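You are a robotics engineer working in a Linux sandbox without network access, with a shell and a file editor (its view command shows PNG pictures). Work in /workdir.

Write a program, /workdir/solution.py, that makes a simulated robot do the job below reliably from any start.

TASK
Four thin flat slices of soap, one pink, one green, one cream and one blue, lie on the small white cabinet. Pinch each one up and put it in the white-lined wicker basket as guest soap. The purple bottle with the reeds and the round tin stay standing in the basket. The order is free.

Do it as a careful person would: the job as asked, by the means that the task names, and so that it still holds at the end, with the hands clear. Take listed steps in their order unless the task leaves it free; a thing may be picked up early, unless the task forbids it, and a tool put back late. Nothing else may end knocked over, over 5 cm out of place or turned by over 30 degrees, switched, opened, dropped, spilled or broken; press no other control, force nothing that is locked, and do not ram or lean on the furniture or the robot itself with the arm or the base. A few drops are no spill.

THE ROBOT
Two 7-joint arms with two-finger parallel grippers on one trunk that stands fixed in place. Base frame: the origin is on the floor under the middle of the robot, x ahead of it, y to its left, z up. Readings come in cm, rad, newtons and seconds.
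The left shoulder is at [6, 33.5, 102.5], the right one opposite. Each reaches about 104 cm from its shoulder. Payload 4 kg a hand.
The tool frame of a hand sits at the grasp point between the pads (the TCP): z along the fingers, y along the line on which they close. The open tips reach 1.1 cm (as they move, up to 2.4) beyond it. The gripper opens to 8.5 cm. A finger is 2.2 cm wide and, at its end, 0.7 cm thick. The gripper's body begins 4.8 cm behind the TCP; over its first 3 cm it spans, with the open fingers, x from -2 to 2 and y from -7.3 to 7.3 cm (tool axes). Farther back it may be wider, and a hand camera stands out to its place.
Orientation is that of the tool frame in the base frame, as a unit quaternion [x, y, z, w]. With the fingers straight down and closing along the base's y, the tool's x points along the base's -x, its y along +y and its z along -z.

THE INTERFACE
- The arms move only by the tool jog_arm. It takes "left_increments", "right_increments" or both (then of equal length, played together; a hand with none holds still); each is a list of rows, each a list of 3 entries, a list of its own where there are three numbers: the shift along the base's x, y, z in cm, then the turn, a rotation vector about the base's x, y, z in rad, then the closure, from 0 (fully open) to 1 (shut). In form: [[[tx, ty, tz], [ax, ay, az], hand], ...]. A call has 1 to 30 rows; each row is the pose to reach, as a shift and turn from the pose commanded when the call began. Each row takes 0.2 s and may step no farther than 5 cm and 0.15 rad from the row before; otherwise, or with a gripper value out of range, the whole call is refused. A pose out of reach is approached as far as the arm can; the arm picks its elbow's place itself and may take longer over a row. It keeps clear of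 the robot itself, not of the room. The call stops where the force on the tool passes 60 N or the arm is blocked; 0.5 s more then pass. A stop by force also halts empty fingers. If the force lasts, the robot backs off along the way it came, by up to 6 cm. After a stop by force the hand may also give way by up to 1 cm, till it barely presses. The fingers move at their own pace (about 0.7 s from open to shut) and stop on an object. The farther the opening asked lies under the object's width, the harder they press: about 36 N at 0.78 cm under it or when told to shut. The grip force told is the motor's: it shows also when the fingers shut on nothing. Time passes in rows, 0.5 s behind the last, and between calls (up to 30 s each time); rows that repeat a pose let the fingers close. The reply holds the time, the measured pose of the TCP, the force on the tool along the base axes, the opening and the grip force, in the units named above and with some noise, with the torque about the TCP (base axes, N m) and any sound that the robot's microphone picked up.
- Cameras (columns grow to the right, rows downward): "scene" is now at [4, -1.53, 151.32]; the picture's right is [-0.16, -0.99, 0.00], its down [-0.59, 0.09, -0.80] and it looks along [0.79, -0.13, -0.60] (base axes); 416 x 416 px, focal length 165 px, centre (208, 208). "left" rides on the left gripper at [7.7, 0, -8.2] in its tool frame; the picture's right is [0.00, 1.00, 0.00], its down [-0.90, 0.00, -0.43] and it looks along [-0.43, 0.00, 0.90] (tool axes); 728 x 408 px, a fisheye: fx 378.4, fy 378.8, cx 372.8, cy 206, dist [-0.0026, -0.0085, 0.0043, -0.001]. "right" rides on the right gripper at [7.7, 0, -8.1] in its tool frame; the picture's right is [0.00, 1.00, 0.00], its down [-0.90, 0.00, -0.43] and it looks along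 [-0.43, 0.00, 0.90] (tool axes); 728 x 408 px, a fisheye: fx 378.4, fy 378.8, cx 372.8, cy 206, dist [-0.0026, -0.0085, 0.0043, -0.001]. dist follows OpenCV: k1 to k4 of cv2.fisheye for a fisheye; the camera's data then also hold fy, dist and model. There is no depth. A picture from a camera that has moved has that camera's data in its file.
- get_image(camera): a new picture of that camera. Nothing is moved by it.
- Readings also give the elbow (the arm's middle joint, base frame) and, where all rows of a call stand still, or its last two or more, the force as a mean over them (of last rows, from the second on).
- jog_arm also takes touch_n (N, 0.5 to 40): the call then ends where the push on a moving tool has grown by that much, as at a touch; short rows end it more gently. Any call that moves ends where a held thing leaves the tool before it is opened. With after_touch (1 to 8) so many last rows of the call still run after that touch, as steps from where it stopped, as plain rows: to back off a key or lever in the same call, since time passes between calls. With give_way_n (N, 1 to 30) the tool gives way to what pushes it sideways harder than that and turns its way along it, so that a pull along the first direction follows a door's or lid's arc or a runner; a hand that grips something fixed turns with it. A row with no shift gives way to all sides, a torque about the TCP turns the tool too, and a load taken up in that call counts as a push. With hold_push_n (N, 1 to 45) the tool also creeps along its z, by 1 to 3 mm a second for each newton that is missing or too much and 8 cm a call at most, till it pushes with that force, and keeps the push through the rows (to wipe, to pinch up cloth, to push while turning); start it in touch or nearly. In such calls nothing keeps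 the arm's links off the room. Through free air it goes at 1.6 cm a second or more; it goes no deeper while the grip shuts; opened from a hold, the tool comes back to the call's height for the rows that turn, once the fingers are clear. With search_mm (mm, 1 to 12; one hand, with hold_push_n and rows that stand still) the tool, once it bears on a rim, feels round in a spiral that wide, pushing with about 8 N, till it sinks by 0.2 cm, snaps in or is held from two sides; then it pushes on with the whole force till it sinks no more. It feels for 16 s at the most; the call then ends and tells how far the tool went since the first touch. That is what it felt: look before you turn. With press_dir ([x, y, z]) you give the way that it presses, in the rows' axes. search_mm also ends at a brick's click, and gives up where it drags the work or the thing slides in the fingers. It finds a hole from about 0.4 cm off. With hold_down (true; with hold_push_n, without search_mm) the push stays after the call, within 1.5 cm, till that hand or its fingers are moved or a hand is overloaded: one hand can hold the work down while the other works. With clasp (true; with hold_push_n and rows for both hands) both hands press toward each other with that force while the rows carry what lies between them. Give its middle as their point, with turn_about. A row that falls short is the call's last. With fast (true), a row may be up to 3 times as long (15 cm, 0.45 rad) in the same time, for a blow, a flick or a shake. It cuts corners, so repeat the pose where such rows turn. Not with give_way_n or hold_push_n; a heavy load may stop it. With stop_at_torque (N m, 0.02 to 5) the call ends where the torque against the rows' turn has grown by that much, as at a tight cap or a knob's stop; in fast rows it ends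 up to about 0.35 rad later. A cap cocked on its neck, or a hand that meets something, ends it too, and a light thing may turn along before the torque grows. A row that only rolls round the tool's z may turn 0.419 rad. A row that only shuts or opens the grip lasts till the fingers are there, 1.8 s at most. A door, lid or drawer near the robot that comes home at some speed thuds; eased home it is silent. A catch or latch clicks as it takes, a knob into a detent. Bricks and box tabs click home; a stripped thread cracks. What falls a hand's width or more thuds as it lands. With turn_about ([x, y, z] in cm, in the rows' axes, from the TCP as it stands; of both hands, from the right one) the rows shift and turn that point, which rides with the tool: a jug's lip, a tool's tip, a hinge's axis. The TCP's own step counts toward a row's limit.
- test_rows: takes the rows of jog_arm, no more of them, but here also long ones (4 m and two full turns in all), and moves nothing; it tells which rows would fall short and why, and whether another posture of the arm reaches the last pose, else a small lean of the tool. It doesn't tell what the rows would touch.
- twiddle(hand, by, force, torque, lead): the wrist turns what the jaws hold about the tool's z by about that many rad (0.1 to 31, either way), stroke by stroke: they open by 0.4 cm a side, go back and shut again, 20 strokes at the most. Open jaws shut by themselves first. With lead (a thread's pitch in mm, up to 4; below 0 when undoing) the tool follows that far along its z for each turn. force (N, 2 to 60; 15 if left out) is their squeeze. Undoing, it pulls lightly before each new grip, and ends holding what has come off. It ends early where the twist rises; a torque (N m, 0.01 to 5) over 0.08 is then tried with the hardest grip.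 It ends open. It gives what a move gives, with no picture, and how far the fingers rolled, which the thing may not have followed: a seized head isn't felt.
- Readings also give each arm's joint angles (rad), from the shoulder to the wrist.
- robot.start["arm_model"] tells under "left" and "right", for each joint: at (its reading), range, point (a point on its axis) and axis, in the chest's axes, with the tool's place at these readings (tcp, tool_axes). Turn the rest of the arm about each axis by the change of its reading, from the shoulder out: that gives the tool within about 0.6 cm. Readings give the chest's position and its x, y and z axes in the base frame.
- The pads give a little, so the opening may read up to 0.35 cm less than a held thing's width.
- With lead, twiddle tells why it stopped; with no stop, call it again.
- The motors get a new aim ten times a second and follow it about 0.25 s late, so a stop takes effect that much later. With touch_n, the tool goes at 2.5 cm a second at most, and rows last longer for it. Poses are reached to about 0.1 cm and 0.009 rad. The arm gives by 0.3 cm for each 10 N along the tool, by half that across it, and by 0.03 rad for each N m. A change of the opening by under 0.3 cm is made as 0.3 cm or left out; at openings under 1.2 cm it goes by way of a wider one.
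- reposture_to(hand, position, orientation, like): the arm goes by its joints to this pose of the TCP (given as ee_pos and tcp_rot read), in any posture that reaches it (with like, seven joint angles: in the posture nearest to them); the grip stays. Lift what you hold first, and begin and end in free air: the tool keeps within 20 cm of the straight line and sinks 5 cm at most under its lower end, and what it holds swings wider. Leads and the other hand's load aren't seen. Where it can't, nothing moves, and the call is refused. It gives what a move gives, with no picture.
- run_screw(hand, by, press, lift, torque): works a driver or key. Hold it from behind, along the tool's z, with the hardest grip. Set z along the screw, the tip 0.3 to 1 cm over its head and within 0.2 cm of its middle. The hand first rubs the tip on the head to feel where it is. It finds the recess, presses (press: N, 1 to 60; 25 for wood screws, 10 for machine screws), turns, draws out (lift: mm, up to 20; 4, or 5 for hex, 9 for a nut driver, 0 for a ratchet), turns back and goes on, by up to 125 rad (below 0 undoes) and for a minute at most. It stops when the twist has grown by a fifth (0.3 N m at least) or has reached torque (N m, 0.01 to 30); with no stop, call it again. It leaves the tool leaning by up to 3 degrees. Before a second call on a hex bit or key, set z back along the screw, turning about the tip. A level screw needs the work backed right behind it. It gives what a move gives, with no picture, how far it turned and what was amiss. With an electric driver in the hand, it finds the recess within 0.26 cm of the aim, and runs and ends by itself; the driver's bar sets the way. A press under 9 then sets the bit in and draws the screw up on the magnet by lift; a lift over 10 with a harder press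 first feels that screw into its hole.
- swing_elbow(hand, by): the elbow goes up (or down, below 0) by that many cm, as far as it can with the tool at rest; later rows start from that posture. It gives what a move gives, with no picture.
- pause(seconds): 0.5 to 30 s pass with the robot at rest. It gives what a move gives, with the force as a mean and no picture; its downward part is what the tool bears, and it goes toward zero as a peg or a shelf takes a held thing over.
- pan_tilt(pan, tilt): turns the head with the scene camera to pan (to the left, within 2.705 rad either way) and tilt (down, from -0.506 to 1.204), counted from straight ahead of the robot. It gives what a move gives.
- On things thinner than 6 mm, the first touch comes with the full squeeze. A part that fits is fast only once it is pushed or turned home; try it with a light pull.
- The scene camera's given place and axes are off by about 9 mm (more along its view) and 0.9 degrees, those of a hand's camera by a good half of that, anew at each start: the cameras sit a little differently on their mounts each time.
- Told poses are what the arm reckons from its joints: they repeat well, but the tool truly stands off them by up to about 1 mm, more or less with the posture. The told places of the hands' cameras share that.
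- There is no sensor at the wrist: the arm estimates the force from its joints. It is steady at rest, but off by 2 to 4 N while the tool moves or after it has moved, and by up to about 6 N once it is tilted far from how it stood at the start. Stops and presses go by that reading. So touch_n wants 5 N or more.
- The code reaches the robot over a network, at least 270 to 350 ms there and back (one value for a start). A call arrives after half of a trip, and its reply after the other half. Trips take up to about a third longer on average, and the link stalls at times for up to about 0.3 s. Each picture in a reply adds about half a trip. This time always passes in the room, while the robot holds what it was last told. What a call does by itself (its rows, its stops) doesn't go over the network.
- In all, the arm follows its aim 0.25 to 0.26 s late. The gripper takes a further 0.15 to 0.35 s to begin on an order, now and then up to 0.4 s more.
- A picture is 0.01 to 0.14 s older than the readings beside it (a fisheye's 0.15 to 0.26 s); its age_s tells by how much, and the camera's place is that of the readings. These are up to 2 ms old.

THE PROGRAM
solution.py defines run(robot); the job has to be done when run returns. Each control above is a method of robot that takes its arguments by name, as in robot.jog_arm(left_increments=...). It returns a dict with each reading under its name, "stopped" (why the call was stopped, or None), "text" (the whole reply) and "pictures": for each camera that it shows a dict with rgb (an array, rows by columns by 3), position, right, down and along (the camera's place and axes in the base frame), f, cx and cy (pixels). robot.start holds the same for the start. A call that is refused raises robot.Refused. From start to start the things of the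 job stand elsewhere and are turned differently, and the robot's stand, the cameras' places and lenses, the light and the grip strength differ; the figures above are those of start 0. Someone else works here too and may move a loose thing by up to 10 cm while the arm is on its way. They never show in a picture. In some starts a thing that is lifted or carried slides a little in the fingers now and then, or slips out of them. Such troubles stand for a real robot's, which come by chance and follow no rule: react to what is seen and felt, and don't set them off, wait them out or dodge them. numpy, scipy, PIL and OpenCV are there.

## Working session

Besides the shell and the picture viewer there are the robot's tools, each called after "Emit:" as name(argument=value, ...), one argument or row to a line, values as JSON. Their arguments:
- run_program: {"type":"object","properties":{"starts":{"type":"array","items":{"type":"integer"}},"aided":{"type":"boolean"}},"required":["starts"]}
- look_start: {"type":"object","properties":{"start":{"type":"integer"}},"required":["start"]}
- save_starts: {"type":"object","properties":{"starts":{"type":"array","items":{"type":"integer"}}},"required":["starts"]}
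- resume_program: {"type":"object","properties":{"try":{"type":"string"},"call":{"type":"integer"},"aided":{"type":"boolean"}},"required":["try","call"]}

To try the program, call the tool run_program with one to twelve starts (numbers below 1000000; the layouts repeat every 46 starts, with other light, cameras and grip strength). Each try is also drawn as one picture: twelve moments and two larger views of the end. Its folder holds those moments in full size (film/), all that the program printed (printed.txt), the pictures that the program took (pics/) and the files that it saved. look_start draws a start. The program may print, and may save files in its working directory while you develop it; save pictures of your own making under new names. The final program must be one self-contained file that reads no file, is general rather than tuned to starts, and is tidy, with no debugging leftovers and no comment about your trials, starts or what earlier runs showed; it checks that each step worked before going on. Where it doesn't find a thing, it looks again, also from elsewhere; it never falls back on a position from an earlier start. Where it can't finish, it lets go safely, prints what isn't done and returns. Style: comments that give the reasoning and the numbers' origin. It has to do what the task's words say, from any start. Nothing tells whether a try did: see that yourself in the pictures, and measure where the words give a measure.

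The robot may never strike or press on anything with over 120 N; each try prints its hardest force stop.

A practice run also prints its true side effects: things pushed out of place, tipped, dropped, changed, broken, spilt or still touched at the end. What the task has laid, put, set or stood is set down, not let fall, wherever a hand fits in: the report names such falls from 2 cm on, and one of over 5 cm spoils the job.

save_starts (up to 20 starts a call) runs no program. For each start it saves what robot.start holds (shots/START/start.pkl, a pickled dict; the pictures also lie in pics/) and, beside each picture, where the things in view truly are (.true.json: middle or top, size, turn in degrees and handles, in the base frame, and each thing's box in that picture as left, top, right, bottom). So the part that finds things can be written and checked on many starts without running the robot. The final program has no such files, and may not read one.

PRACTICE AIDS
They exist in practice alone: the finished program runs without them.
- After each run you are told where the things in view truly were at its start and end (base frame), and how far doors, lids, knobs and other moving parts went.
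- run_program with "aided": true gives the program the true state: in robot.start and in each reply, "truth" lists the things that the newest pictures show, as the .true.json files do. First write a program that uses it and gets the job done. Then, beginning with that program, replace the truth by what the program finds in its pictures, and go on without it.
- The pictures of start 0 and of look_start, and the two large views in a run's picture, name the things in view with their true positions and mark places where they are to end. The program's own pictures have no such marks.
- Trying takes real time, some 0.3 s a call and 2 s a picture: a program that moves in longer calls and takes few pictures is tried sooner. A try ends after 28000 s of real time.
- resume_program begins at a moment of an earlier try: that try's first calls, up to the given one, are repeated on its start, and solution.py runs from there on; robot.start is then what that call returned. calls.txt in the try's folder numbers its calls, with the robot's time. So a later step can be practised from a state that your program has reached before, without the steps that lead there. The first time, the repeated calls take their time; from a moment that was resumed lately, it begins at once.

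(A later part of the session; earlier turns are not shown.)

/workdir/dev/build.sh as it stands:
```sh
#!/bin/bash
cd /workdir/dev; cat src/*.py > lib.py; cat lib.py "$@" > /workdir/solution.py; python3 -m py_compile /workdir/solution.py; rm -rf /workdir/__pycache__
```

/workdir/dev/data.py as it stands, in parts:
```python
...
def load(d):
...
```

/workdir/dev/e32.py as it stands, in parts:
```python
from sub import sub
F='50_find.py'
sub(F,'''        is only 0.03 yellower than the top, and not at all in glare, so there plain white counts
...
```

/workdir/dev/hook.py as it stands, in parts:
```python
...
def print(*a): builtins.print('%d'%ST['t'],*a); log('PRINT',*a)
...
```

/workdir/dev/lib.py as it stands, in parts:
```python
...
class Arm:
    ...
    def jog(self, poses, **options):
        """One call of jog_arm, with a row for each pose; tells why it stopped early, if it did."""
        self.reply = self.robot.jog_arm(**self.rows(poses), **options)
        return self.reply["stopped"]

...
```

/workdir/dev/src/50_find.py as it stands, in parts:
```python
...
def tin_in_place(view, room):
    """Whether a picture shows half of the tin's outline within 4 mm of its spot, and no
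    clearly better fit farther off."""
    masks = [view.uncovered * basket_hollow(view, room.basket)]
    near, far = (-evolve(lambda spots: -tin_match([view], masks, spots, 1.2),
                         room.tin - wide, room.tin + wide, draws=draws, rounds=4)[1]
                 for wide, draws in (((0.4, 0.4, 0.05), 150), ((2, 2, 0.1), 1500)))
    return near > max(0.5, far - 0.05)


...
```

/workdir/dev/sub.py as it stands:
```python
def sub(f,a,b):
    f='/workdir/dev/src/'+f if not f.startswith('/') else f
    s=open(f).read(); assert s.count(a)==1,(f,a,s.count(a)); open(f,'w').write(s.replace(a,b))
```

```bash
cd /workdir/dev && python3 - <<'E'
from sub import sub
sub('50_find.py','near > max(0.5, far - 0.05)','near > max(0.45, far - 0.03)')
sub('50_find.py','"""Whether a picture shows half of the tin','"""Whether a picture shows about half of the tin')
E
./build.sh hook.py; awk 'length>100' src/*.py
```

```text
(no output)
```

Emit:
run_program(
  starts=[23001,23006,23009,23013,23017,23018,23020,23023,23024,23026,23030,23033],
)

```text
start 23001: the program ran to its end; ended at 433 s after 198 calls; force stops 0; side effects: none; picture: runs/024_start23001/film.png
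truly, at the start (base frame, cm): soap end middle [77.6, -20.1, 78.7], turned 52.0 degrees; wicker basket top [70.6, -0.5, 78.7], turned 0.0 degrees; soap end middle [67.1, -15.4, 78.7], turned -111.0 degrees; soap end middle [70.0, -21.6, 78.7], turned 137.0 degrees; soap end middle [82.8, 12.0, 78.7], turned 92.0 degrees; diffuser flower middle [74.2, -5.6, 88.9], turned -20.0 degrees; diffuser reed middle [73.8, -4.9, 89.6], turned -65.0 degrees; diffuser reed middle [73.8, -4.2, 89.8], turned -110.0 degrees; diffuser reed middle [75.0, -5.3, 90.8], turned 25.0 degrees; diffuser reed middle [74.2, -3.7, 90.0], turned -155.0 degrees; diffuser reed middle [75.4, -4.8, 90.6], turned 70.0 degrees; diffuser reed middle [74.9, -3.7, 90.2], turned 160.0 degrees; diffuser reed middle [75.4, -4.2, 90.4], turned 115.0 degrees
truly, at the end (base frame, cm): soap end middle [74.9, 5.0, 80.2], turned 80.0 degrees; wicker basket top [70.6, -0.5, 78.7], turned 0.0 degrees; soap end middle [71.5, 6.3, 79.2], turned 81.0 degrees; soap end middle [72.1, 6.0, 80.7], turned -7.0 degrees; hair band middle [55.8, 49.5, 85.0], its own corners [[52.5, 49.3, 75.0], [56.7, 49.0, 74.6], [58.7, 50.8, 78.0], [54.2, 50.6, 77.5]], 11% lying open; sweatshirt middle [66.9, 56.8, 98.8], its own corners (two of the hem, then the upper outer ends) [[55.8, 69.8, 58.0], [78.8, 43.5, 69.1], [80.8, 65.3, 127.8], [69.2, 75.3, 126.9]], the middle of its top edge [73.8, 68.8, 127.8], 25% lying open; basin tap lever middle [75.0, -59.8, 92.1], turned to -0.0 degrees (shut 0.0, open 25.0); toothbrush middle [80.7, -46.9, 89.9], turned -23.0 degrees; tap head middle [79.3, -59.8, 90.9], turned to -0.0 degrees (shut -40.0, open 40.0); toothbrush middle [81.5, -43.1, 90.0], turned -59.0 degrees; toothbrush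 middle [82.5, -46.9, 89.8], turned 29.0 degrees; tongue cleaner middle [82.7, -42.0, 91.3], turned 1.0 degrees; toothbrush holder middle [80.2, -44.5, 84.9], turned 0.0 degrees; pop-up plug middle [63.9, -59.5, 71.7], slid to -0.0 (shut 0.0, open 1.1); soap pump middle [79.4, -68.6, 93.5], slid to -0.0 (shut 0.0, open 1.1); empty toothpaste tube middle [82.2, -52.5, 87.5], turned -90.0 degrees
truly, parts that move: basin tap lever turns from 0 (shut) to 25 (open) degrees: -0 at the start, -0 to -0 on the way, -0 at the end; tap head turns from -40 (shut) to 40 (open) degrees: -0 at the start, -0 to -0 on the way, -0 at the end; pop-up plug slides from 0 (shut) to 11 (open) mm: -0 at the start, -0 to -0 on the way, -0 at the end; soap pump slides from 0 (shut) to 11 (open) mm: -0 at the start, -0 to -0 on the way, -0 at the end
432 All four are in the basket.

start 23006: the program ran to its end; ended at 441 s after 205 calls; force stops 0; side effects: none; picture: runs/024_start23006/film.png
truly, at the start (base frame, cm): soap end middle [76.3, -9.5, 78.7], turned -89.0 degrees; wicker basket top [75.8, 9.5, 78.7], turned 0.0 degrees; soap end middle [85.5, -11.8, 78.7], turned -45.0 degrees; soap end middle [86.0, -4.6, 78.7], turned 134.0 degrees; soap end middle [73.3, 21.7, 78.7], turned 90.0 degrees
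truly, at the end (base frame, cm): soap end middle [80.2, 14.6, 80.2], turned -22.0 degrees; wicker basket top [75.8, 9.5, 78.7], turned 0.0 degrees; soap end middle [75.4, 15.9, 79.7], turned -92.0 degrees; soap end middle [80.6, 15.0, 79.2], turned 87.0 degrees; hair band middle [60.8, 59.5, 85.0], its own corners [[57.5, 59.3, 75.0], [61.7, 59.0, 74.6], [63.7, 60.8, 78.0], [59.2, 60.6, 77.5]], 11% lying open; sweatshirt middle [71.9, 66.8, 98.8], its own corners (two of the hem, then the upper outer ends) [[60.8, 79.8, 58.0], [83.8, 53.5, 69.1], [85.8, 75.3, 127.8], [74.2, 85.3, 126.9]], the middle of its top edge [78.8, 78.8, 127.8], 25% lying open; basin tap lever middle [80.0, -49.8, 92.1], turned to -0.0 degrees (shut 0.0, open 25.0); toothbrush middle [85.7, -36.9, 89.9], turned -23.0 degrees; tap head middle [84.3, -49.8, 90.9], turned to -0.0 degrees (shut -40.0, open 40.0); toothbrush middle [86.5, -33.1, 90.0], turned -59.0 degrees; pop-up plug middle [68.9, -49.5, 71.7], slid to -0.0 (shut 0.0, open 1.1); toothbrush middle [87.5, -36.9, 89.8], turned 29.0 degrees
truly, parts that move: basin tap lever turns from 0 (shut) to 25 (open) degrees: -0 at the start, -0 to -0 on the way, -0 at the end; tap head turns from -40 (shut) to 40 (open) degrees: -0 at the start, -0 to -0 on the way, -0 at the end; pop-up plug slides from 0 (shut) to 11 (open) mm: -0 at the start, -0 to -0 on the way, -0 at the end
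440 All four are in the basket.

start 23009: the program ran to its end; ended at 386 s after 181 calls; force stops 0; side effects: none; picture: runs/024_start23009/film.png
truly, at the start (base frame, cm): soap end middle [79.0, -22.9, 78.7], turned 160.0 degrees; soap end middle [72.9, -19.4, 78.7], turned -90.0 degrees; soap end middle [85.6, -14.4, 78.7], turned 38.0 degrees; soap end middle [73.0, 12.5, 78.7], turned 2.0 degrees
truly, at the end (base frame, cm): soap end middle [87.2, 5.6, 79.2], turned 122.0 degrees; soap end middle [82.3, 3.5, 80.0], turned 168.0 degrees; soap end middle [87.2, 4.5, 80.2], turned 54.0 degrees; soap end middle [84.2, 4.1, 79.2], turned -44.0 degrees; hair band middle [60.8, 49.5, 85.0], its own corners [[57.5, 49.3, 75.0], [61.7, 49.0, 74.6], [63.7, 50.8, 78.0], [59.2, 50.6, 77.5]], 11% lying open; sweatshirt middle [71.9, 56.8, 98.8], its own corners (two of the hem, then the upper outer ends) [[60.8, 69.8, 58.0], [83.8, 43.5, 69.1], [85.8, 65.3, 127.8], [74.2, 75.3, 126.9]], the middle of its top edge [78.8, 68.8, 127.8], 25% lying open; basin tap lever middle [80.0, -59.8, 92.1], turned to -0.0 degrees (shut 0.0, open 25.0); toothbrush middle [85.7, -46.9, 89.9], turned -23.0 degrees
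truly, parts that move: basin tap lever turns from 0 (shut) to 25 (open) degrees: -0 at the start, -0 to -0 on the way, -0 at the end; tap head turns from -40 (shut) to 40 (open) degrees: -0 at the start, -0 to -0 on the way, -0 at the end
386 All four are in the basket.

start 23013: the program ran to its end; ended at 415 s after 201 calls; force stops 0; side effects: none; picture: runs/024_start23013/film.png
truly, at the start (base frame, cm): soap end middle [70.9, -15.1, 78.7], turned 13.0 degrees; soap end middle [85.7, -17.2, 78.7], turned -62.0 degrees; soap end middle [86.1, -9.9, 78.7], turned -114.0 degrees; soap end middle [79.3, 16.7, 78.7], turned 90.0 degrees
truly, at the end (base frame, cm): soap end middle [86.3, 10.1, 80.2], turned -79.0 degrees; soap end middle [83.5, 11.2, 80.7], turned -83.0 degrees; soap end middle [83.5, 11.1, 79.2], turned 84.0 degrees; hair band middle [60.8, 54.5, 85.0], its own corners [[57.5, 54.3, 75.0], [61.7, 54.0, 74.6], [63.7, 55.8, 78.0], [59.2, 55.6, 77.5]], 11% lying open; sweatshirt middle [71.9, 61.8, 98.8], its own corners (two of the hem, then the upper outer ends) [[60.8, 74.8, 58.0], [83.8, 48.5, 69.1], [85.8, 70.3, 127.8], [74.2, 80.3, 126.9]], the middle of its top edge [78.8, 73.8, 127.8], 25% lying open; basin tap lever middle [80.0, -54.8, 92.1], turned to -0.0 degrees (shut 0.0, open 25.0); toothbrush middle [85.7, -41.9, 89.9], turned -23.0 degrees; tap head middle [84.3, -54.8, 90.9], turned to -0.0 degrees (shut -40.0, open 40.0); toothbrush middle [86.5, -38.1, 90.0], turned -59.0 degrees; toothbrush middle [87.5, -41.9, 89.8], turned 29.0 degrees
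truly, parts that move: basin tap lever turns from 0 (shut) to 25 (open) degrees: -0 at the start, -0 to -0 on the way, -0 at the end; tap head turns from -40 (shut) to 40 (open) degrees: -0 at the start, -0 to -0 on the way, -0 at the end; pop-up plug slides from 0 (shut) to 11 (open) mm: -0 at the start, -0 to -0 on the way, -0 at the end
414 All four are in the basket.

start 23017: the program ran to its end; ended at 352 s after 167 calls; force stops 0; side effects: none; picture: runs/024_start23017/film.png
truly, at the start (base frame, cm): soap end middle [84.9, -16.7, 78.7], turned 138.0 degrees; soap end middle [71.5, -12.8, 78.7], turned -145.0 degrees; soap end middle [78.8, -13.3, 78.7], turned -91.0 degrees; soap end middle [79.4, 16.7, 78.7], turned 90.0 degrees
truly, at the end (base frame, cm): soap end middle [86.7, 10.0, 80.2], turned 98.0 degrees; soap end middle [83.8, 9.6, 79.2], turned -88.0 degrees; soap end middle [81.0, 9.6, 79.8], turned 1.0 degrees; soap end middle [86.5, 10.0, 79.2], turned 88.0 degrees; hair band middle [60.8, 54.5, 85.0], its own corners [[57.5, 54.3, 75.0], [61.7, 54.0, 74.6], [63.7, 55.8, 78.0], [59.2, 55.6, 77.5]], 11% lying open; sweatshirt middle [71.9, 61.8, 98.8], its own corners (two of the hem, then the upper outer ends) [[60.8, 74.8, 58.0], [83.8, 48.5, 69.1], [85.8, 70.3, 127.8], [74.2, 80.3, 126.9]], the middle of its top edge [78.8, 73.8, 127.8], 25% lying open; basin tap lever middle [80.0, -54.8, 92.1], turned to -0.0 degrees (shut 0.0, open 25.0); toothbrush middle [85.7, -41.9, 89.9], turned -23.0 degrees; tap head middle [84.3, -54.8, 90.9], turned to -0.0 degrees (shut -40.0, open 40.0); toothbrush middle [86.5, -38.1, 90.0], turned -59.0 degrees
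truly, parts that move: basin tap lever turns from 0 (shut) to 25 (open) degrees: -0 at the start, -0 to -0 on the way, -0 at the end; tap head turns from -40 (shut) to 40 (open) degrees: -0 at the start, -0 to -0 on the way, -0 at the end
351 All four are in the basket.

start 23018: the program ran to its end; ended at 351 s after 167 calls; force stops 0; side effects: none; picture: runs/024_start23018/film.png
truly, at the start (base frame, cm): soap end middle [79.9, -14.1, 78.7], turned 122.0 degrees; soap end middle [70.7, -13.8, 78.7], turned -69.0 degrees; soap end middle [85.6, -12.6, 78.7], turned -173.0 degrees; soap end middle [78.8, 16.7, 78.7], turned 90.0 degrees
truly, at the end (base frame, cm): soap end middle [82.9, 10.6, 80.2], turned 87.0 degrees; soap end middle [82.6, 11.0, 79.2], turned 86.0 degrees; soap end middle [85.7, 9.8, 80.2], turned 90.0 degrees; hair band middle [60.8, 54.5, 85.0], its own corners [[57.5, 54.3, 75.0], [61.7, 54.0, 74.6], [63.7, 55.8, 78.0], [59.2, 55.6, 77.5]], 11% lying open; sweatshirt middle [71.9, 61.8, 98.8], its own corners (two of the hem, then the upper outer ends) [[60.8, 74.8, 58.0], [83.8, 48.5, 69.1], [85.8, 70.3, 127.8], [74.2, 80.3, 126.9]], the middle of its top edge [78.8, 73.8, 127.8], 25% lying open; basin tap lever middle [80.0, -54.8, 92.1], turned to -0.0 degrees (shut 0.0, open 25.0); toothbrush middle [85.7, -41.9, 89.9], turned -23.0 degrees; tap head middle [84.3, -54.8, 90.9], turned to -0.0 degrees (shut -40.0, open 40.0); toothbrush middle [86.5, -38.1, 90.0], turned -59.0 degrees; toothbrush middle [87.5, -41.9, 89.8], turned 29.0 degrees
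truly, parts that move: basin tap lever turns from 0 (shut) to 25 (open) degrees: -0 at the start, -0 to -0 on the way, -0 at the end; tap head turns from -40 (shut) to 40 (open) degrees: -0 at the start, -0 to -0 on the way, -0 at the end
351 All four are in the basket.

start 23020: the program ran to its end; ended at 402 s after 182 calls; force stops 0; side effects: none; picture: runs/024_start23020/film.png
truly, at the start (base frame, cm): soap end middle [83.4, -16.6, 78.7], turned -31.0 degrees; soap end middle [72.8, -19.3, 78.7], turned 23.0 degrees; soap end middle [83.0, -22.5, 78.7], turned 105.0 degrees; soap end middle [78.5, 11.7, 78.7], turned 90.0 degrees
truly, at the end (base frame, cm): soap end middle [79.0, 6.6, 79.7], turned -7.0 degrees; soap end middle [86.4, 4.5, 80.2], turned -103.0 degrees; soap end middle [83.1, 6.6, 79.8], turned 173.0 degrees; soap end middle [85.9, 4.9, 79.2], turned 90.0 degrees; hair band middle [60.8, 49.5, 85.0], its own corners [[57.5, 49.3, 75.0], [61.7, 49.0, 74.6], [63.7, 50.8, 78.0], [59.2, 50.6, 77.5]], 11% lying open; sweatshirt middle [71.9, 56.8, 98.8], its own corners (two of the hem, then the upper outer ends) [[60.8, 69.8, 58.0], [83.8, 43.5, 69.1], [85.8, 65.3, 127.8], [74.2, 75.3, 126.9]], the middle of its top edge [78.8, 68.8, 127.8], 25% lying open; basin tap lever middle [80.0, -59.8, 92.1], turned to -0.0 degrees (shut 0.0, open 25.0); toothbrush middle [85.7, -46.9, 89.9], turned -23.0 degrees; toothbrush middle [86.5, -43.1, 90.0], turned -59.0 degrees
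truly, parts that move: basin tap lever turns from 0 (shut) to 25 (open) degrees: -0 at the start, -0 to -0 on the way, -0 at the end; tap head turns from -40 (shut) to 40 (open) degrees: -0 at the start, -0 to -0 on the way, -0 at the end
401 All four are in the basket.

start 23023: the program ran to its end; ended at 409 s after 182 calls; force stops 0; side effects: none; picture: runs/024_start23023/film.png
truly, at the start (base frame, cm): soap end middle [73.8, -11.9, 78.7], turned 128.0 degrees; soap end middle [70.6, -18.0, 78.7], turned 90.0 degrees; soap end middle [83.7, -13.9, 78.7], turned 31.0 degrees; soap end middle [74.1, 16.7, 78.7], turned 90.0 degrees
truly, at the end (base frame, cm): soap end middle [82.0, 9.7, 80.2], turned 74.0 degrees; soap end middle [78.4, 10.6, 79.2], turned -93.0 degrees; soap end middle [79.2, 11.4, 80.2], turned -105.0 degrees; soap end middle [81.4, 9.9, 79.2], turned 86.0 degrees; hair band middle [60.8, 54.5, 85.0], its own corners [[57.5, 54.3, 75.0], [61.7, 54.0, 74.6], [63.7, 55.8, 78.0], [59.2, 55.6, 77.5]], 11% lying open; sweatshirt middle [71.9, 61.8, 98.8], its own corners (two of the hem, then the upper outer ends) [[60.8, 74.8, 58.0], [83.8, 48.5, 69.1], [85.8, 70.3, 127.8], [74.2, 80.3, 126.9]], the middle of its top edge [78.8, 73.8, 127.8], 25% lying open; basin tap lever middle [80.0, -54.8, 92.1], turned to -0.0 degrees (shut 0.0, open 25.0); toothbrush middle [85.7, -41.9, 89.9], turned -23.0 degrees; tap head middle [84.3, -54.8, 90.9], turned to -0.0 degrees (shut -40.0, open 40.0); toothbrush middle [86.5, -38.1, 90.0], turned -59.0 degrees; toothbrush middle [87.5, -41.9, 89.8], turned 29.0 degrees
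truly, parts that move: basin tap lever turns from 0 (shut) to 25 (open) degrees: -0 at the start, -0 to -0 on the way, -0 at the end; tap head turns from -40 (shut) to 40 (open) degrees: -0 at the start, -0 to -0 on the way, -0 at the end; pop-up plug slides from 0 (shut) to 11 (open) mm: -0 at the start, -0 to -0 on the way, -0 at the end
408 All four are in the basket.

start 23024: the program ran to its end; ended at 467 s after 247 calls; force stops 0; side effects: none; picture: runs/024_start23024/film.png
truly, at the start (base frame, cm): soap end middle [83.2, -15.6, 78.7], turned -10.0 degrees; wicker basket top [76.0, -0.5, 78.7], turned 0.0 degrees; soap end middle [71.9, -16.0, 78.7], turned -12.0 degrees; soap end middle [82.2, -22.4, 78.7], turned 109.0 degrees; soap end middle [73.5, 11.7, 78.7], turned 90.0 degrees; diffuser flower middle [79.6, -5.6, 88.9], turned -20.0 degrees; patterned tin middle [75.0, 1.0, 82.9], turned -12.0 degrees; diffuser reed middle [79.2, -4.2, 89.8], turned -110.0 degrees; diffuser reed middle [79.6, -3.7, 90.0], turned -155.0 degrees; diffuser reed middle [79.2, -4.9, 89.6], turned -65.0 degrees; diffuser reed middle [80.3, -3.7, 90.2], turned 160.0 degrees; diffuser reed middle [80.8, -4.2, 90.4], turned 115.0 degrees; diffuser reed middle [80.8, -4.8, 90.6], turned 70.0 degrees; wicker basket middle [76.0, -0.5, 82.6], turned 3.0 degrees
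truly, at the end (base frame, cm): soap end middle [80.8, -16.9, 78.7], turned -7.0 degrees; wicker basket top [76.0, -0.5, 78.7], turned 0.0 degrees; soap end middle [71.2, -19.3, 78.7], turned 168.0 degrees; soap end middle [78.5, -21.8, 78.7], turned 143.0 degrees; soap end middle [80.3, 5.5, 79.2], turned 88.0 degrees; hair band middle [60.8, 49.5, 85.0], its own corners [[57.5, 49.3, 75.0], [61.7, 49.0, 74.6], [63.7, 50.8, 78.0], [59.2, 50.6, 77.5]], 11% lying open; sweatshirt middle [71.9, 56.8, 98.8], its own corners (two of the hem, then the upper outer ends) [[60.8, 69.8, 58.0], [83.8, 43.5, 69.1], [85.8, 65.3, 127.8], [74.2, 75.3, 126.9]], the middle of its top edge [78.8, 68.8, 127.8], 25% lying open; basin tap lever middle [80.0, -59.8, 92.1], turned to -0.0 degrees (shut 0.0, open 25.0); toothbrush middle [85.7, -46.9, 89.9], turned -23.0 degrees
truly, parts that move: basin tap lever turns from 0 (shut) to 25 (open) degrees: -0 at the start, -0 to -0 on the way, -0 at the end
182 Trouble: a pose is out of the right arm's reach.
191 Trouble: a pose is out of the right arm's reach.
200 Trouble: a pose is out of the right arm's reach.
209 Trouble: a pose is out of the right arm's reach.
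217 Trouble: a pose is out of the right arm's reach.
226 Trouble: a pose is out of the right arm's reach.
287 Trouble: a pose is out of the right arm's reach.
296 Trouble: a pose is out of the right arm's reach.
305 Trouble: a pose is out of the right arm's reach.
315 Trouble: a pose is out of the right arm's reach.
324 Trouble: a pose is out of the right arm's reach.
333 Trouble: a pose is out of the right arm's reach.
390 Trouble: a pose is out of the right arm's reach.
399 Trouble: a pose is out of the right arm's reach.
408 Trouble: a pose is out of the right arm's reach.
417 Trouble: a pose is out of the right arm's reach.
426 Trouble: a pose is out of the right arm's reach.
435 Trouble: a pose is out of the right arm's reach.
466 Not in the basket: pink, green, cream.

start 23026: the program ran to its end; ended at 387 s after 183 calls; force stops 0; side effects: none; picture: runs/024_start23026/film.png
truly, at the start (base frame, cm): soap end middle [67.0, -12.0, 78.7], turned -68.0 degrees; soap end middle [81.6, -15.6, 78.7], turned -34.0 degrees; soap end middle [78.6, -9.6, 78.7], turned -140.0 degrees; soap end middle [73.9, 16.7, 78.7], turned 90.0 degrees; diffuser flower middle [80.0, -0.6, 88.9], turned -20.0 degrees
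truly, at the end (base frame, cm): soap end middle [80.5, 10.3, 79.2], turned -96.0 degrees; soap end middle [80.8, 9.1, 80.2], turned 67.0 degrees; soap end middle [78.5, 11.6, 80.2], turned -113.0 degrees; soap end middle [77.5, 10.7, 79.2], turned 89.0 degrees; hair band middle [55.8, 54.5, 85.0], its own corners [[52.5, 54.3, 75.0], [56.7, 54.0, 74.6], [58.7, 55.8, 78.0], [54.2, 55.6, 77.5]], 11% lying open; sweatshirt middle [66.9, 61.8, 98.8], its own corners (two of the hem, then the upper outer ends) [[55.8, 74.8, 58.0], [78.8, 48.5, 69.1], [80.8, 70.3, 127.8], [69.2, 80.3, 126.9]], the middle of its top edge [73.8, 73.8, 127.8], 25% lying open; basin tap lever middle [75.0, -54.8, 92.1], turned to -0.0 degrees (shut 0.0, open 25.0); toothbrush middle [80.7, -41.9, 89.9], turned -23.0 degrees; tap head middle [79.3, -54.8, 90.9], turned to -0.0 degrees (shut -40.0, open 40.0); toothbrush middle [81.5, -38.1, 90.0], turned -59.0 degrees; toothbrush middle [82.5, -41.9, 89.8], turned 29.0 degrees; tongue cleaner middle [82.7, -37.0, 91.3], turned 1.0 degrees; toothbrush holder middle [80.2, -39.5, 84.9], turned 0.0 degrees; soap pump middle [79.4, -63.6, 93.5], slid to -0.0 (shut 0.0, open 1.1); pop-up plug middle [63.9, -54.5, 71.7], slid to -0.0 (shut 0.0, open 1.1); empty toothpaste tube middle [82.2, -47.5, 87.5], turned -90.0 degrees
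truly, parts that move: basin tap lever turns from 0 (shut) to 25 (open) degrees: -0 at the start, -0 to -0 on the way, -0 at the end; tap head turns from -40 (shut) to 40 (open) degrees: -0 at the start, -0 to -0 on the way, -0 at the end; soap pump slides from 0 (shut) to 11 (open) mm: -0 at the start, -0 to -0 on the way, -0 at the end; pop-up plug slides from 0 (shut) to 11 (open) mm: -0 at the start, -0 to -0 on the way, -0 at the end
386 All four are in the basket.

start 23030: the program ran to its end; ended at 407 s after 190 calls; force stops 0; side effects: none; picture: runs/024_start23030/film.png
truly, at the start (base frame, cm): soap end middle [70.5, -16.5, 78.7], turned 39.0 degrees; wicker basket top [70.6, -0.5, 78.7], turned 0.0 degrees; soap end middle [70.1, -23.5, 78.7], turned -168.0 degrees; soap end middle [80.3, -18.8, 78.7], turned -169.0 degrees; soap end middle [68.1, 11.7, 78.7], turned 90.0 degrees; diffuser flower middle [74.2, -5.6, 88.9], turned -20.0 degrees; patterned tin middle [69.6, 1.0, 82.9], turned -12.0 degrees; diffuser reed middle [73.8, -4.2, 89.8], turned -110.0 degrees; diffuser reed middle [74.2, -3.7, 90.0], turned -155.0 degrees; diffuser reed middle [73.8, -4.9, 89.6], turned -65.0 degrees; diffuser reed middle [74.9, -3.7, 90.2], turned 160.0 degrees; diffuser reed middle [75.0, -5.3, 90.8], turned 25.0 degrees; diffuser reed middle [75.4, -4.2, 90.4], turned 115.0 degrees; diffuser reed middle [75.4, -4.8, 90.6], turned 70.0 degrees; wicker basket middle [70.6, -0.5, 82.6], turned 3.0 degrees; reed diffuser bottle middle [74.6, -4.5, 84.1], turned -20.0 degrees
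truly, at the end (base frame, cm): soap end middle [74.7, 4.8, 80.2], turned 74.0 degrees; wicker basket top [70.6, -0.5, 78.7], turned 0.0 degrees; soap end middle [71.7, 4.5, 80.2], turned -97.0 degrees; soap end middle [71.6, 5.3, 79.2], turned 80.0 degrees; hair band middle [55.8, 49.5, 85.0], its own corners [[52.5, 49.3, 75.0], [56.7, 49.0, 74.6], [58.7, 50.8, 78.0], [54.2, 50.6, 77.5]], 11% lying open; sweatshirt middle [66.9, 56.8, 98.8], its own corners (two of the hem, then the upper outer ends) [[55.8, 69.8, 58.0], [78.8, 43.5, 69.1], [80.8, 65.3, 127.8], [69.2, 75.3, 126.9]], the middle of its top edge [73.8, 68.8, 127.8], 25% lying open; basin tap lever middle [75.0, -59.8, 92.1], turned to -0.0 degrees (shut 0.0, open 25.0); toothbrush middle [80.7, -46.9, 89.9], turned -23.0 degrees; tap head middle [79.3, -59.8, 90.9], turned to -0.0 degrees (shut -40.0, open 40.0); toothbrush middle [81.5, -43.1, 90.0], turned -59.0 degrees; toothbrush middle [82.5, -46.9, 89.8], turned 29.0 degrees; tongue cleaner middle [82.7, -42.0, 91.3], turned 1.0 degrees; toothbrush holder middle [80.2, -44.5, 84.9], turned 0.0 degrees; pop-up plug middle [63.9, -59.5, 71.7], slid to -0.0 (shut 0.0, open 1.1); soap pump middle [79.4, -68.6, 93.5], slid to -0.0 (shut 0.0, open 1.1); patterned tin middle [69.6, 1.0, 82.9], turned -12.0 degrees
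truly, parts that move: basin tap lever turns from 0 (shut) to 25 (open) degrees: -0 at the start, -0 to -0 on the way, -0 at the end; tap head turns from -40 (shut) to 40 (open) degrees: -0 at the start, -0 to -0 on the way, -0 at the end; pop-up plug slides from 0 (shut) to 11 (open) mm: -0 at the start, -0 to -0 on the way, -0 at the end; soap pump slides from 0 (shut) to 11 (open) mm: -0 at the start, -0 to -0 on the way, -0 at the end
407 All four are in the basket.

start 23033: the program ran to its end; ended at 391 s after 180 calls; force stops 0; side effects: none; picture: runs/024_start23033/film.png
truly, at the start (base frame, cm): soap end middle [84.8, -21.3, 78.7], turned 28.0 degrees; soap end middle [76.7, -16.6, 78.7], turned -13.0 degrees; soap end middle [82.5, -15.1, 78.7], turned -110.0 degrees; soap end middle [77.3, 11.7, 78.7], turned 90.0 degrees
truly, at the end (base frame, cm): soap end middle [85.1, 4.8, 80.2], turned 74.0 degrees; soap end middle [82.4, 6.7, 80.7], turned -7.0 degrees; soap end middle [81.6, 6.3, 79.2], turned -102.0 degrees; soap end middle [84.6, 4.8, 79.2], turned 89.0 degrees; hair band middle [60.8, 49.5, 85.0], its own corners [[57.5, 49.3, 75.0], [61.7, 49.0, 74.6], [63.7, 50.8, 78.0], [59.2, 50.6, 77.5]], 11% lying open; sweatshirt middle [71.9, 56.8, 98.8], its own corners (two of the hem, then the upper outer ends) [[60.8, 69.8, 58.0], [83.8, 43.5, 69.1], [85.8, 65.3, 127.8], [74.2, 75.3, 126.9]], the middle of its top edge [78.8, 68.8, 127.8], 25% lying open; basin tap lever middle [80.0, -59.8, 92.1], turned to -0.0 degrees (shut 0.0, open 25.0); toothbrush middle [85.7, -46.9, 89.9], turned -23.0 degrees
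truly, parts that move: basin tap lever turns from 0 (shut) to 25 (open) degrees: -0 at the start, -0 to -0 on the way, -0 at the end; tap head turns from -40 (shut) to 40 (open) degrees: -0 at the start, -0 to -0 on the way, -0 at the end
390 All four are in the basket.
```

```bash
cd /workdir/dev && awk '$1>135 && $1<192' ../runs/024_start23024/log.txt | tr -s ' ' | cut -c1-330 | uniq -f1; awk '$4>160 && $4<192' ../runs/024_start23024/jog.txt | tr -s ' ' | cut -c1-170; grep -h "test_rows\|swing" ../runs/024_start23024/calls.txt | sed -n '35,42p' | cut -c1-200; grep -h TEST ../runs/02[1-4]_*/log.txt | grep -v "^$" | sed -E 's/[0-9.-]+/N/g' | cut -c1-220| tr -s ' ' | sort | uniq -c
```

```text
 136.4 grip 8.5 -> 8.47 0.1
 136.4 #9 in blue 0.80 [80.28 5.22 1.54] |
 136.4 laying [1.31 1.63]
 136.4 hover green right q 3 cost 0.35 [ 72.11 -16.23 2.92 78.2 ] [ 2. -0. -283.]
 152.3 #10 near green 0.81 [ 72.09 -16.2 2.92] |
 152.3 take cost 0.35 [ 2. -0. -283.]
 160.9 feel 0.03 [-0.7, 0.7, 2.1] gap 5.21 stopped in row 15 (right hand): the force on the tool change
 165.3 grip 3.2 -> 3.99 28.6
 168.0 over green
 168.0 laying [1.31 1.66]
 177.0 TEST right hand would fall short: row 4, 5, 6, 7, 8, 9, 10, 11, 12, 13, 14, 15, 16, 17 (row 4: joint 1 at its end (1 is at the shoulder); short by 1.3 cm and 0.122 rad; another posture of the arm reaches the last pose)
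 179.0 TEST right hand would fall short: row 4, 5, 6, 7, 8, 9, 10, 11, 12, 13, 14, 15, 16, 17 (row 4: joint 1 at its end (1 is at the shoulder); short by 1.2 cm and 0.105 rad; another posture of the arm reaches the last pose)
 180.6 TEST right hand would fall short: row 4, 5, 6, 7, 8, 9, 10, 11, 12, 13, 14, 15, 16, 17 (row 4: joint 1 at its end (1 is at the shoulder); short by 1.2 cm and 0.122 rad; another posture of the arm reaches the last pose)
 182.1 PRINT Trouble: a pose is out of the right arm's reach.
 182.1 over green
 182.1 laying [1.31 1.79]
 182.1 TEST right hand would fall short: row 5, 6, 7, 8, 9, 10, 11, 12, 13, 14, 15, 16, 17, 18, 19 (row 5: joint 1 at its end (1 is at the shoulder); short by 0.8 cm and 0.052 rad; another posture of the arm reaches the last pose)
 188.1 TEST right hand would fall short: row 5, 6, 7, 8, 9, 10, 11, 12, 13, 14, 15, 16, 17, 18, 19 (row 5: joint 1 at its end (1 is at the shoulder); short by 0.9 cm and 0.07 rad; another posture of the arm reaches the last pose)
 191.3 PRINT Trouble: a pose is out of the right arm's reach.
 191.3 over green
 191.3 laying [1.31 1.79]
 191.3 TEST right hand would fall short: row 5, 6, 7, 8, 9, 10, 11, 12, 13, 14, 15, 16, 17, 18, 19 (row 5: joint 1 at its end (1 is at the shoulder); short by 0.8 cm and 0.052 rad; another posture of the arm reaches the last pose)
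right 15 t 160.9 to [ 72.09 -16.21 79.84 0.03 -0.01 -4.93] miss 0.53 0.002 [ 3.05 -1.31 1.99 0.8 1.07 1.45 -2.41] model 0.81 -2.02 gap 5.21 [-0.7, 0.7, 2.1] {'touch_n': 6
right 3 t 162.8 to [ 72.12 -16.16 80.67 0.03 -0.01 -4.93] miss 0.09 0.003 [ 3.04 -1.31 1.99 0.8 1.07 1.45 -2.41] model 0.80 -2.02 gap 5.25 [-0.4, 0.9, 0.7] 
right 3 t 165.3 to [ 72.08 -16.18 80.59 0.03 -0.01 -4.93] miss 0.10 0.010 [ 3.05 -1.31 1.99 0.8 1.07 1.45 -2.42] model 0.80 -2.02 gap 3.99 [-0.3, 1.4, 3.3] 
right 7 t 168.0 to [ 72.06 -16.33 85.34 0.03 -0.01 -4.93] miss 0.03 0.002 [ 3.05 -1.25 1.97 0.75 1.04 1.53 -2.38] model 0.74 -2.02 gap 3.99 [0.6, 0.7, 0.1] 
right 18 t 177.0 to [70.83 -7.3 93.29 0.07 -0.42 -3.31] miss 0.08 0.006 [ 3. -1.08 1.81 1.27 1.38 1.25 -1.28] model 1.25 -0.68 gap 3.99 [0.0, -0.9, 0.2] 
84 180.9 s test_rows
85 182.1 s swing_elbow
86 186.9 s test_rows
87 188.1 s swing_elbow
88 188.5 s test_rows
89 189.8 s swing_elbow
90 190.2 s test_rows
91 191.3 s swing_elbow
     18  N TEST right hand would fall short: row N, N, N, N, N, N, N, N, N, N (row N: joint N at its end (N is at the shoulder); short by N cm and N rad; another posture of the arm reaches the last pose)
     18  N TEST right hand would fall short: row N, N, N, N, N, N, N, N, N, N, N (row N: joint N at its end (N is at the shoulder); short by N cm and N rad; another posture of the arm reaches the last pose)
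      3  N TEST right hand would fall short: row N, N, N, N, N, N, N, N, N, N, N, N, N, N (row N: joint N at its end (N is at the shoulder); short by N cm and N rad; another posture of the arm reaches the last pose)
     15  N TEST right hand would fall short: row N, N, N, N, N, N, N, N, N, N, N, N, N, N, N (row N: joint N at its end (N is at the shoulder); short by N cm and N rad; another posture of the arm reaches the last pose)
```

```bash
cd /workdir/dev && grep "^right" ../runs/024_start23024/jog.txt | awk '$4<161' | tr -s ' ' | cut -c1-140; grep "^right" ../runs/024_start23024/jog.txt | tail -1| tr -s ' ' | cut -c1-140; grep -c swing ../runs/02[1-4]_*/calls.txt | grep -v ":0"; python3 - <<'E'
import pickle,glob,re,numpy as np
np.set_printoptions(precision=2,suppress=True,linewidth=160)
s=pickle.load(open(sorted(glob.glob('/workdir/shots/*/start.pkl'))[0],'rb')); m=s['arm_model']['right']
for k in('at','range'): print(k,np.array(m[k]).ravel())
for a in('left','right'):
    J=[]
    for f in glob.glob('/workdir/runs/0[12][1-9]_*/jog.txt'):
        Q=[np.array(x.split(),float) for l in open(f) if l.startswith(a) for x in re.findall(r'\[([^\]]*)\] model',l)]
        if Q: Q=np.array(Q); J.append((abs(Q[:,0]).max(),f[14:-8],Q[abs(Q[:,0]).argmax()]))
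    J.sort(key=lambda x:-x[0]); print(a,len(J),np.percentile([j[0] for j in J],[50,90])); [print('  ',*j[1:]) for j in J[:5]]
E
```

```text
right 12 t 4.1 to [ 45.37 -45.49 108.48 0. 0. -0.76] miss 0.09 0.003 [ 1.93 -0.68 1.51 1.49 0.68 1.68 2.03] model 1.46 2.70 gap 8.5 [-0.4, 1
right 24 t 17.2 to [ 50.56 -33.71 109.28 0.2 -0.21 -3.21] miss 0.05 0.003 [ 2.11 -0.27 2.09 1.58 0.03 1.22 -0.06] model 1.55 0.18 gap 8.5 [-
right 23 t 23.0 to [ 55.49 -22.36 110.05 0.4 -0.41 -5.55] miss 0.10 0.005 [ 2.48 -0.19 2.44 1.69 -0.34 0.91 -2.26] model 1.67 -2.16 gap 8.5 
right 24 t 30.1 to [ 63.14 -21.13 105.37 0.32 -0.36 -2.92] miss 0.08 0.006 [ 2.48 -0.61 1.99 1.48 0.43 0.94 -0.23] model 1.46 0.35 gap 8.5 [
right 23 t 36.0 to [ 70.42 -20. 100.97 0.25 -0.3 -0.4 ] miss 0.04 0.005 [ 2.65 -1.03 1.64 1.2 1.05 1.3 2.01] model 1.18 2.75 gap 8.5 [0.1, 0
right 13 t 40.7 to [ 69.47 -18.15 104.11 0.2 -0.34 -1.77] miss 0.07 0.006 [ 2.73 -0.83 1.89 1.2 0.85 1.21 0.68] model 1.18 1.27 gap 8.5 [0.0
right 13 t 44.5 to [ 68.56 -16.31 107.26 0.15 -0.37 -3.15] miss 0.09 0.004 [ 2.88 -0.67 2.19 1.16 0.61 1.16 -0.59] model 1.15 -0.21 gap 8.5 
right 17 t 49.9 to [ 45.37 -45.49 108.48 0. 0. -3.14] miss 0.11 0.003 [ 2. -0.39 1.99 1.49 0.36 1.49 -0.02] model 1.46 0.32 gap 8.5 [-0.3, -
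right 21 t 152.3 to [ 72.08 -16.36 85.34 0.03 -0.01 -4.93] miss 0.12 0.006 [ 3.06 -1.25 1.97 0.73 1.05 1.54 -2.38] model 0.74 -2.02 gap 5.25
right 12 t 156.8 to [ 72.09 -16.21 81.34 0.03 -0.01 -4.93] miss 0.03 0.002 [ 3.05 -1.3 1.98 0.79 1.07 1.46 -2.41] model 0.79 -2.02 gap 5.21 
right 15 t 160.9 to [ 72.09 -16.21 79.84 0.03 -0.01 -4.93] miss 0.53 0.002 [ 3.05 -1.31 1.99 0.8 1.07 1.45 -2.41] model 0.81 -2.02 gap 5.21 
right 24 t 466.5 to [ 45.37 -45.49 108.48 0. 0. -1.71] miss 0.05 0.004 [ 2.23 -0.28 2.4 1.48 0.18 1.45 1.6 ] model 1.46 1.75 gap 4.55 [0.0, 
../runs/024_start23024/calls.txt:54
at [-0.5   0.24 -1.07  1.3   0.21  1.73  2.62]
range [-3.05  3.05 -2.2   2.2  -3.05  3.05  0.03  2.53 -3.05  3.05 -2.04  2.04 -3.05  3.05]
left 81 [0.87 1.26]
   013_start25 [-1.97  0.62 -1.49  1.44  0.62  1.63  1.97]
   016_start25 [-1.66  0.3  -0.69  1.45  0.19  1.45  0.17]
   022_start9225 [-1.6   0.3  -0.61  1.43  0.17  1.46  2.43]
   015_start25 [-1.52  0.34 -0.86  1.64  0.03  0.9  -0.2 ]
   019_start8 [ 1.49  1.21  1.4   1.16 -0.58  0.94 -0.54]
right 81 [0.97 1.31]
   024_start23024 [ 3.06 -1.25  1.97  0.73  1.05  1.54 -2.38]
   012_start0 [ 1.57  0.98  1.1   1.18 -0.14  0.93 -0.65]
   017_start391 [ 1.48  0.95  1.04  1.28 -0.25  0.75 -0.65]
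   022_start13819 [ 1.4   0.91  0.96  1.28 -0.22  0.64 -0.22]
   024_start23018 [ 1.37  0.91  0.85  1.22 -0.05  0.7  -0.41]
```

Emit:
save_starts(
  starts=[23024,27624,32224,27600,27601,27602,27603,27604,27605,27606,27607,27608,27609,27610,27611,27612,27613,27614,27625,32225],
)

```text
shots/23024: start.pkl, pics/000_scene.true.json, pics/000_right.true.json, pics/000_left.true.json
shots/27624: start.pkl, pics/000_scene.true.json, pics/000_right.true.json, pics/000_left.true.json
shots/32224: start.pkl, pics/000_scene.true.json, pics/000_right.true.json, pics/000_left.true.json
shots/27600: start.pkl, pics/000_scene.true.json, pics/000_right.true.json, pics/000_left.true.json
shots/27601: start.pkl, pics/000_scene.true.json, pics/000_right.true.json, pics/000_left.true.json
shots/27602: start.pkl, pics/000_scene.true.json, pics/000_right.true.json, pics/000_left.true.json
shots/27603: start.pkl, pics/000_scene.true.json, pics/000_right.true.json, pics/000_left.true.json
shots/27604: start.pkl, pics/000_scene.true.json, pics/000_right.true.json, pics/000_left.true.json
shots/27605: start.pkl, pics/000_scene.true.json, pics/000_right.true.json, pics/000_left.true.json
shots/27606: start.pkl, pics/000_scene.true.json, pics/000_right.true.json, pics/000_left.true.json
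shots/27607: start.pkl, pics/000_scene.true.json, pics/000_right.true.json, pics/000_left.true.json
shots/27608: start.pkl, pics/000_scene.true.json, pics/000_right.true.json, pics/000_left.true.json
shots/27609: start.pkl, pics/000_scene.true.json, pics/000_right.true.json, pics/000_left.true.json
shots/27610: start.pkl, pics/000_scene.true.json, pics/000_right.true.json, pics/000_left.true.json
shots/27611: start.pkl, pics/000_scene.true.json, pics/000_right.true.json, pics/000_left.true.json
shots/27612: start.pkl, pics/000_scene.true.json, pics/000_right.true.json, pics/000_left.true.json
shots/27613: start.pkl, pics/000_scene.true.json, pics/000_right.true.json, pics/000_left.true.json
shots/27614: start.pkl, pics/000_scene.true.json, pics/000_right.true.json, pics/000_left.true.json
shots/27625: start.pkl, pics/000_scene.true.json, pics/000_right.true.json, pics/000_left.true.json
shots/32225: start.pkl, pics/000_scene.true.json, pics/000_right.true.json, pics/000_left.true.json
```

```bash
cd /workdir/dev && cat > t30.py <<'E'
import pickle,glob,numpy as np
np.set_printoptions(precision=2,suppress=True,linewidth=160)
F=glob.glob('/workdir/shots/*/start.pkl'); S=[pickle.load(open(f,'rb')) for f in F]; print(len(F))
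for a in('left','right'):
    Q=np.array([s[a+'_joint angles'] for s in S]); print(a,Q.min(0),Q.max(0))
    for f,s,q in zip(F,S,Q):
        if q[1]<.1 or abs(q[0])>1.3: print('  ',f[15:-10],q,s[a+'_ee_pos'])
E
python3 t30.py
```

```text
74
left [-1.1  -0.11 -1.36  1.18 -0.22  1.45 -2.93] [0.66 0.43 1.07 1.57 0.42 1.76 2.71]
   27608 [ 0.53  0.05 -0.02  1.38  0.    1.71  2.59] [34.35, 15.38, 117.75]
   1083 [-0.28 -0.02  0.    1.53  0.    1.64 -2.86] [35.18, 41.4, 115.71]
   27625 [-0.41 -0.01  0.14  1.57  0.    1.58 -2.58] [32.47, 49.47, 114.06]
   5 [ 0.65  0.02  0.13  1.38 -0.    1.74  2.62] [33.61, 16.77, 119.03]
   3061 [-0.04  0.01  0.17  1.51 -0.    1.62 -2.93] [37.45, 39.36, 114.99]
   27603 [ 0.23  0.06 -0.34  1.4   0.02  1.69  2.57] [34.18, 15.73, 117.2]
   25 [-1.05 -0.09 -0.52  1.48 -0.04  1.74 -2.61] [30.61, 44.91, 118.69]
   27610 [ 0.55  0.09 -0.04  1.34  0.    1.71  2.55] [35.04, 13.73, 117.67]
   27606 [ 0.45  0.01 -0.07  1.42  0.    1.71  2.62] [33.42, 17.24, 117.83]
   2049 [-1.1  -0.11 -0.52  1.55 -0.05  1.69 -2.56] [29.73, 45.46, 116.94]
   10 [ 0.22  0.06 -0.36  1.42  0.02  1.67  2.57] [34.25, 15.55, 116.66]
   7063 [-0.09  0.07  0.46  1.48 -0.04  1.6  -2.59] [36.48, 49.85, 114.25]
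   4076 [ 0.56  0.07 -0.01  1.34  0.    1.73  2.57] [34.7, 14.57, 118.54]
   4 [ 0.45  0.09 -0.14  1.38  0.01  1.68  2.55] [34.96, 13.96, 116.92]
   5041 [ 0.51  0.06 -0.05  1.35  0.    1.74  2.58] [34.39, 15.15, 118.68]
   28 [ 0.57  0.09 -0.01  1.31  0.    1.74  2.56] [34.99, 13.81, 118.69]
right [-0.84 -0.5  -1.7   0.79 -0.04  1.42 -2.22] [2.31 0.67 1.59 1.57 0.67 1.89 2.94]
   23024 [ 2.24 -0.5   1.26  1.38  0.51  1.89  2.29] [38.42, -25.34, 118.66]
   5018 [ 0.18  0.1  -0.45  1.42  0.04  1.64  2.52] [34.93, -14.03, 115.6]
   23 [ 0.53  0.03 -0.    1.4   0.    1.72  2.61] [33.76, -16.58, 118.17]
   27612 [ 0.56  0.07 -0.01  1.37  0.    1.7   2.57] [34.78, -14.34, 117.44]
   27609 [-0.5   0.09  0.43  1.37 -0.04  1.7  -2.22] [28.58, -59.74, 117.38]
   27 [ 0.12  0.1  -0.52  1.41  0.05  1.64  2.52] [34.87, -14.23, 115.79]
   21 [0.58 0.08 0.   1.35 0.   1.71 2.57] [34.9, -14.07, 117.76]
   27603 [ 0.59  0.09  0.01  1.38 -0.    1.68  2.56] [35.06, -13.67, 116.83]
   27600 [ 2.31 -0.34  1.59  1.37  0.34  1.75  2.49] [40.01, -22.69, 117.25]
   19 [ 0.55  0.05 -0.01  1.4   0.    1.69  2.59] [34.3, -15.46, 117.39]
   27605 [ 0.47  0.05 -0.07  1.34  0.    1.75  2.59] [34.08, -15.89, 119.16]
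   5016 [ 2.3  -0.33  1.59  1.36  0.34  1.77  2.5 ] [39.86, -22.89, 117.9]
   20 [ 0.18  0.03 -0.02  1.37  0.    1.74  2.94] [37.63, -26.42, 118.93]
   32 [ 0.54  0.1  -0.06  1.29  0.01  1.75  2.55] [35.13, -13.55, 119.02]
   4077 [ 0.53  0.09 -0.05  1.39  0.01  1.66  2.56] [35.02, -13.74, 116.35]
   4076 [ 0.44  0.03 -0.09  1.4   0.    1.71  2.61] [33.79, -16.65, 118.09]
   28 [ 0.4  -0.   -0.11  1.43  0.    1.72  2.64] [32.97, -18.01, 118.26]
   1014 [ 0.21  0.06 -0.36  1.4   0.02  1.68  2.57] [34.27, -15.64, 117.21]
   4070 [ 0.39 -0.01 -0.1   1.42 -0.    1.73  2.65] [32.77, -18.48, 118.54]
```

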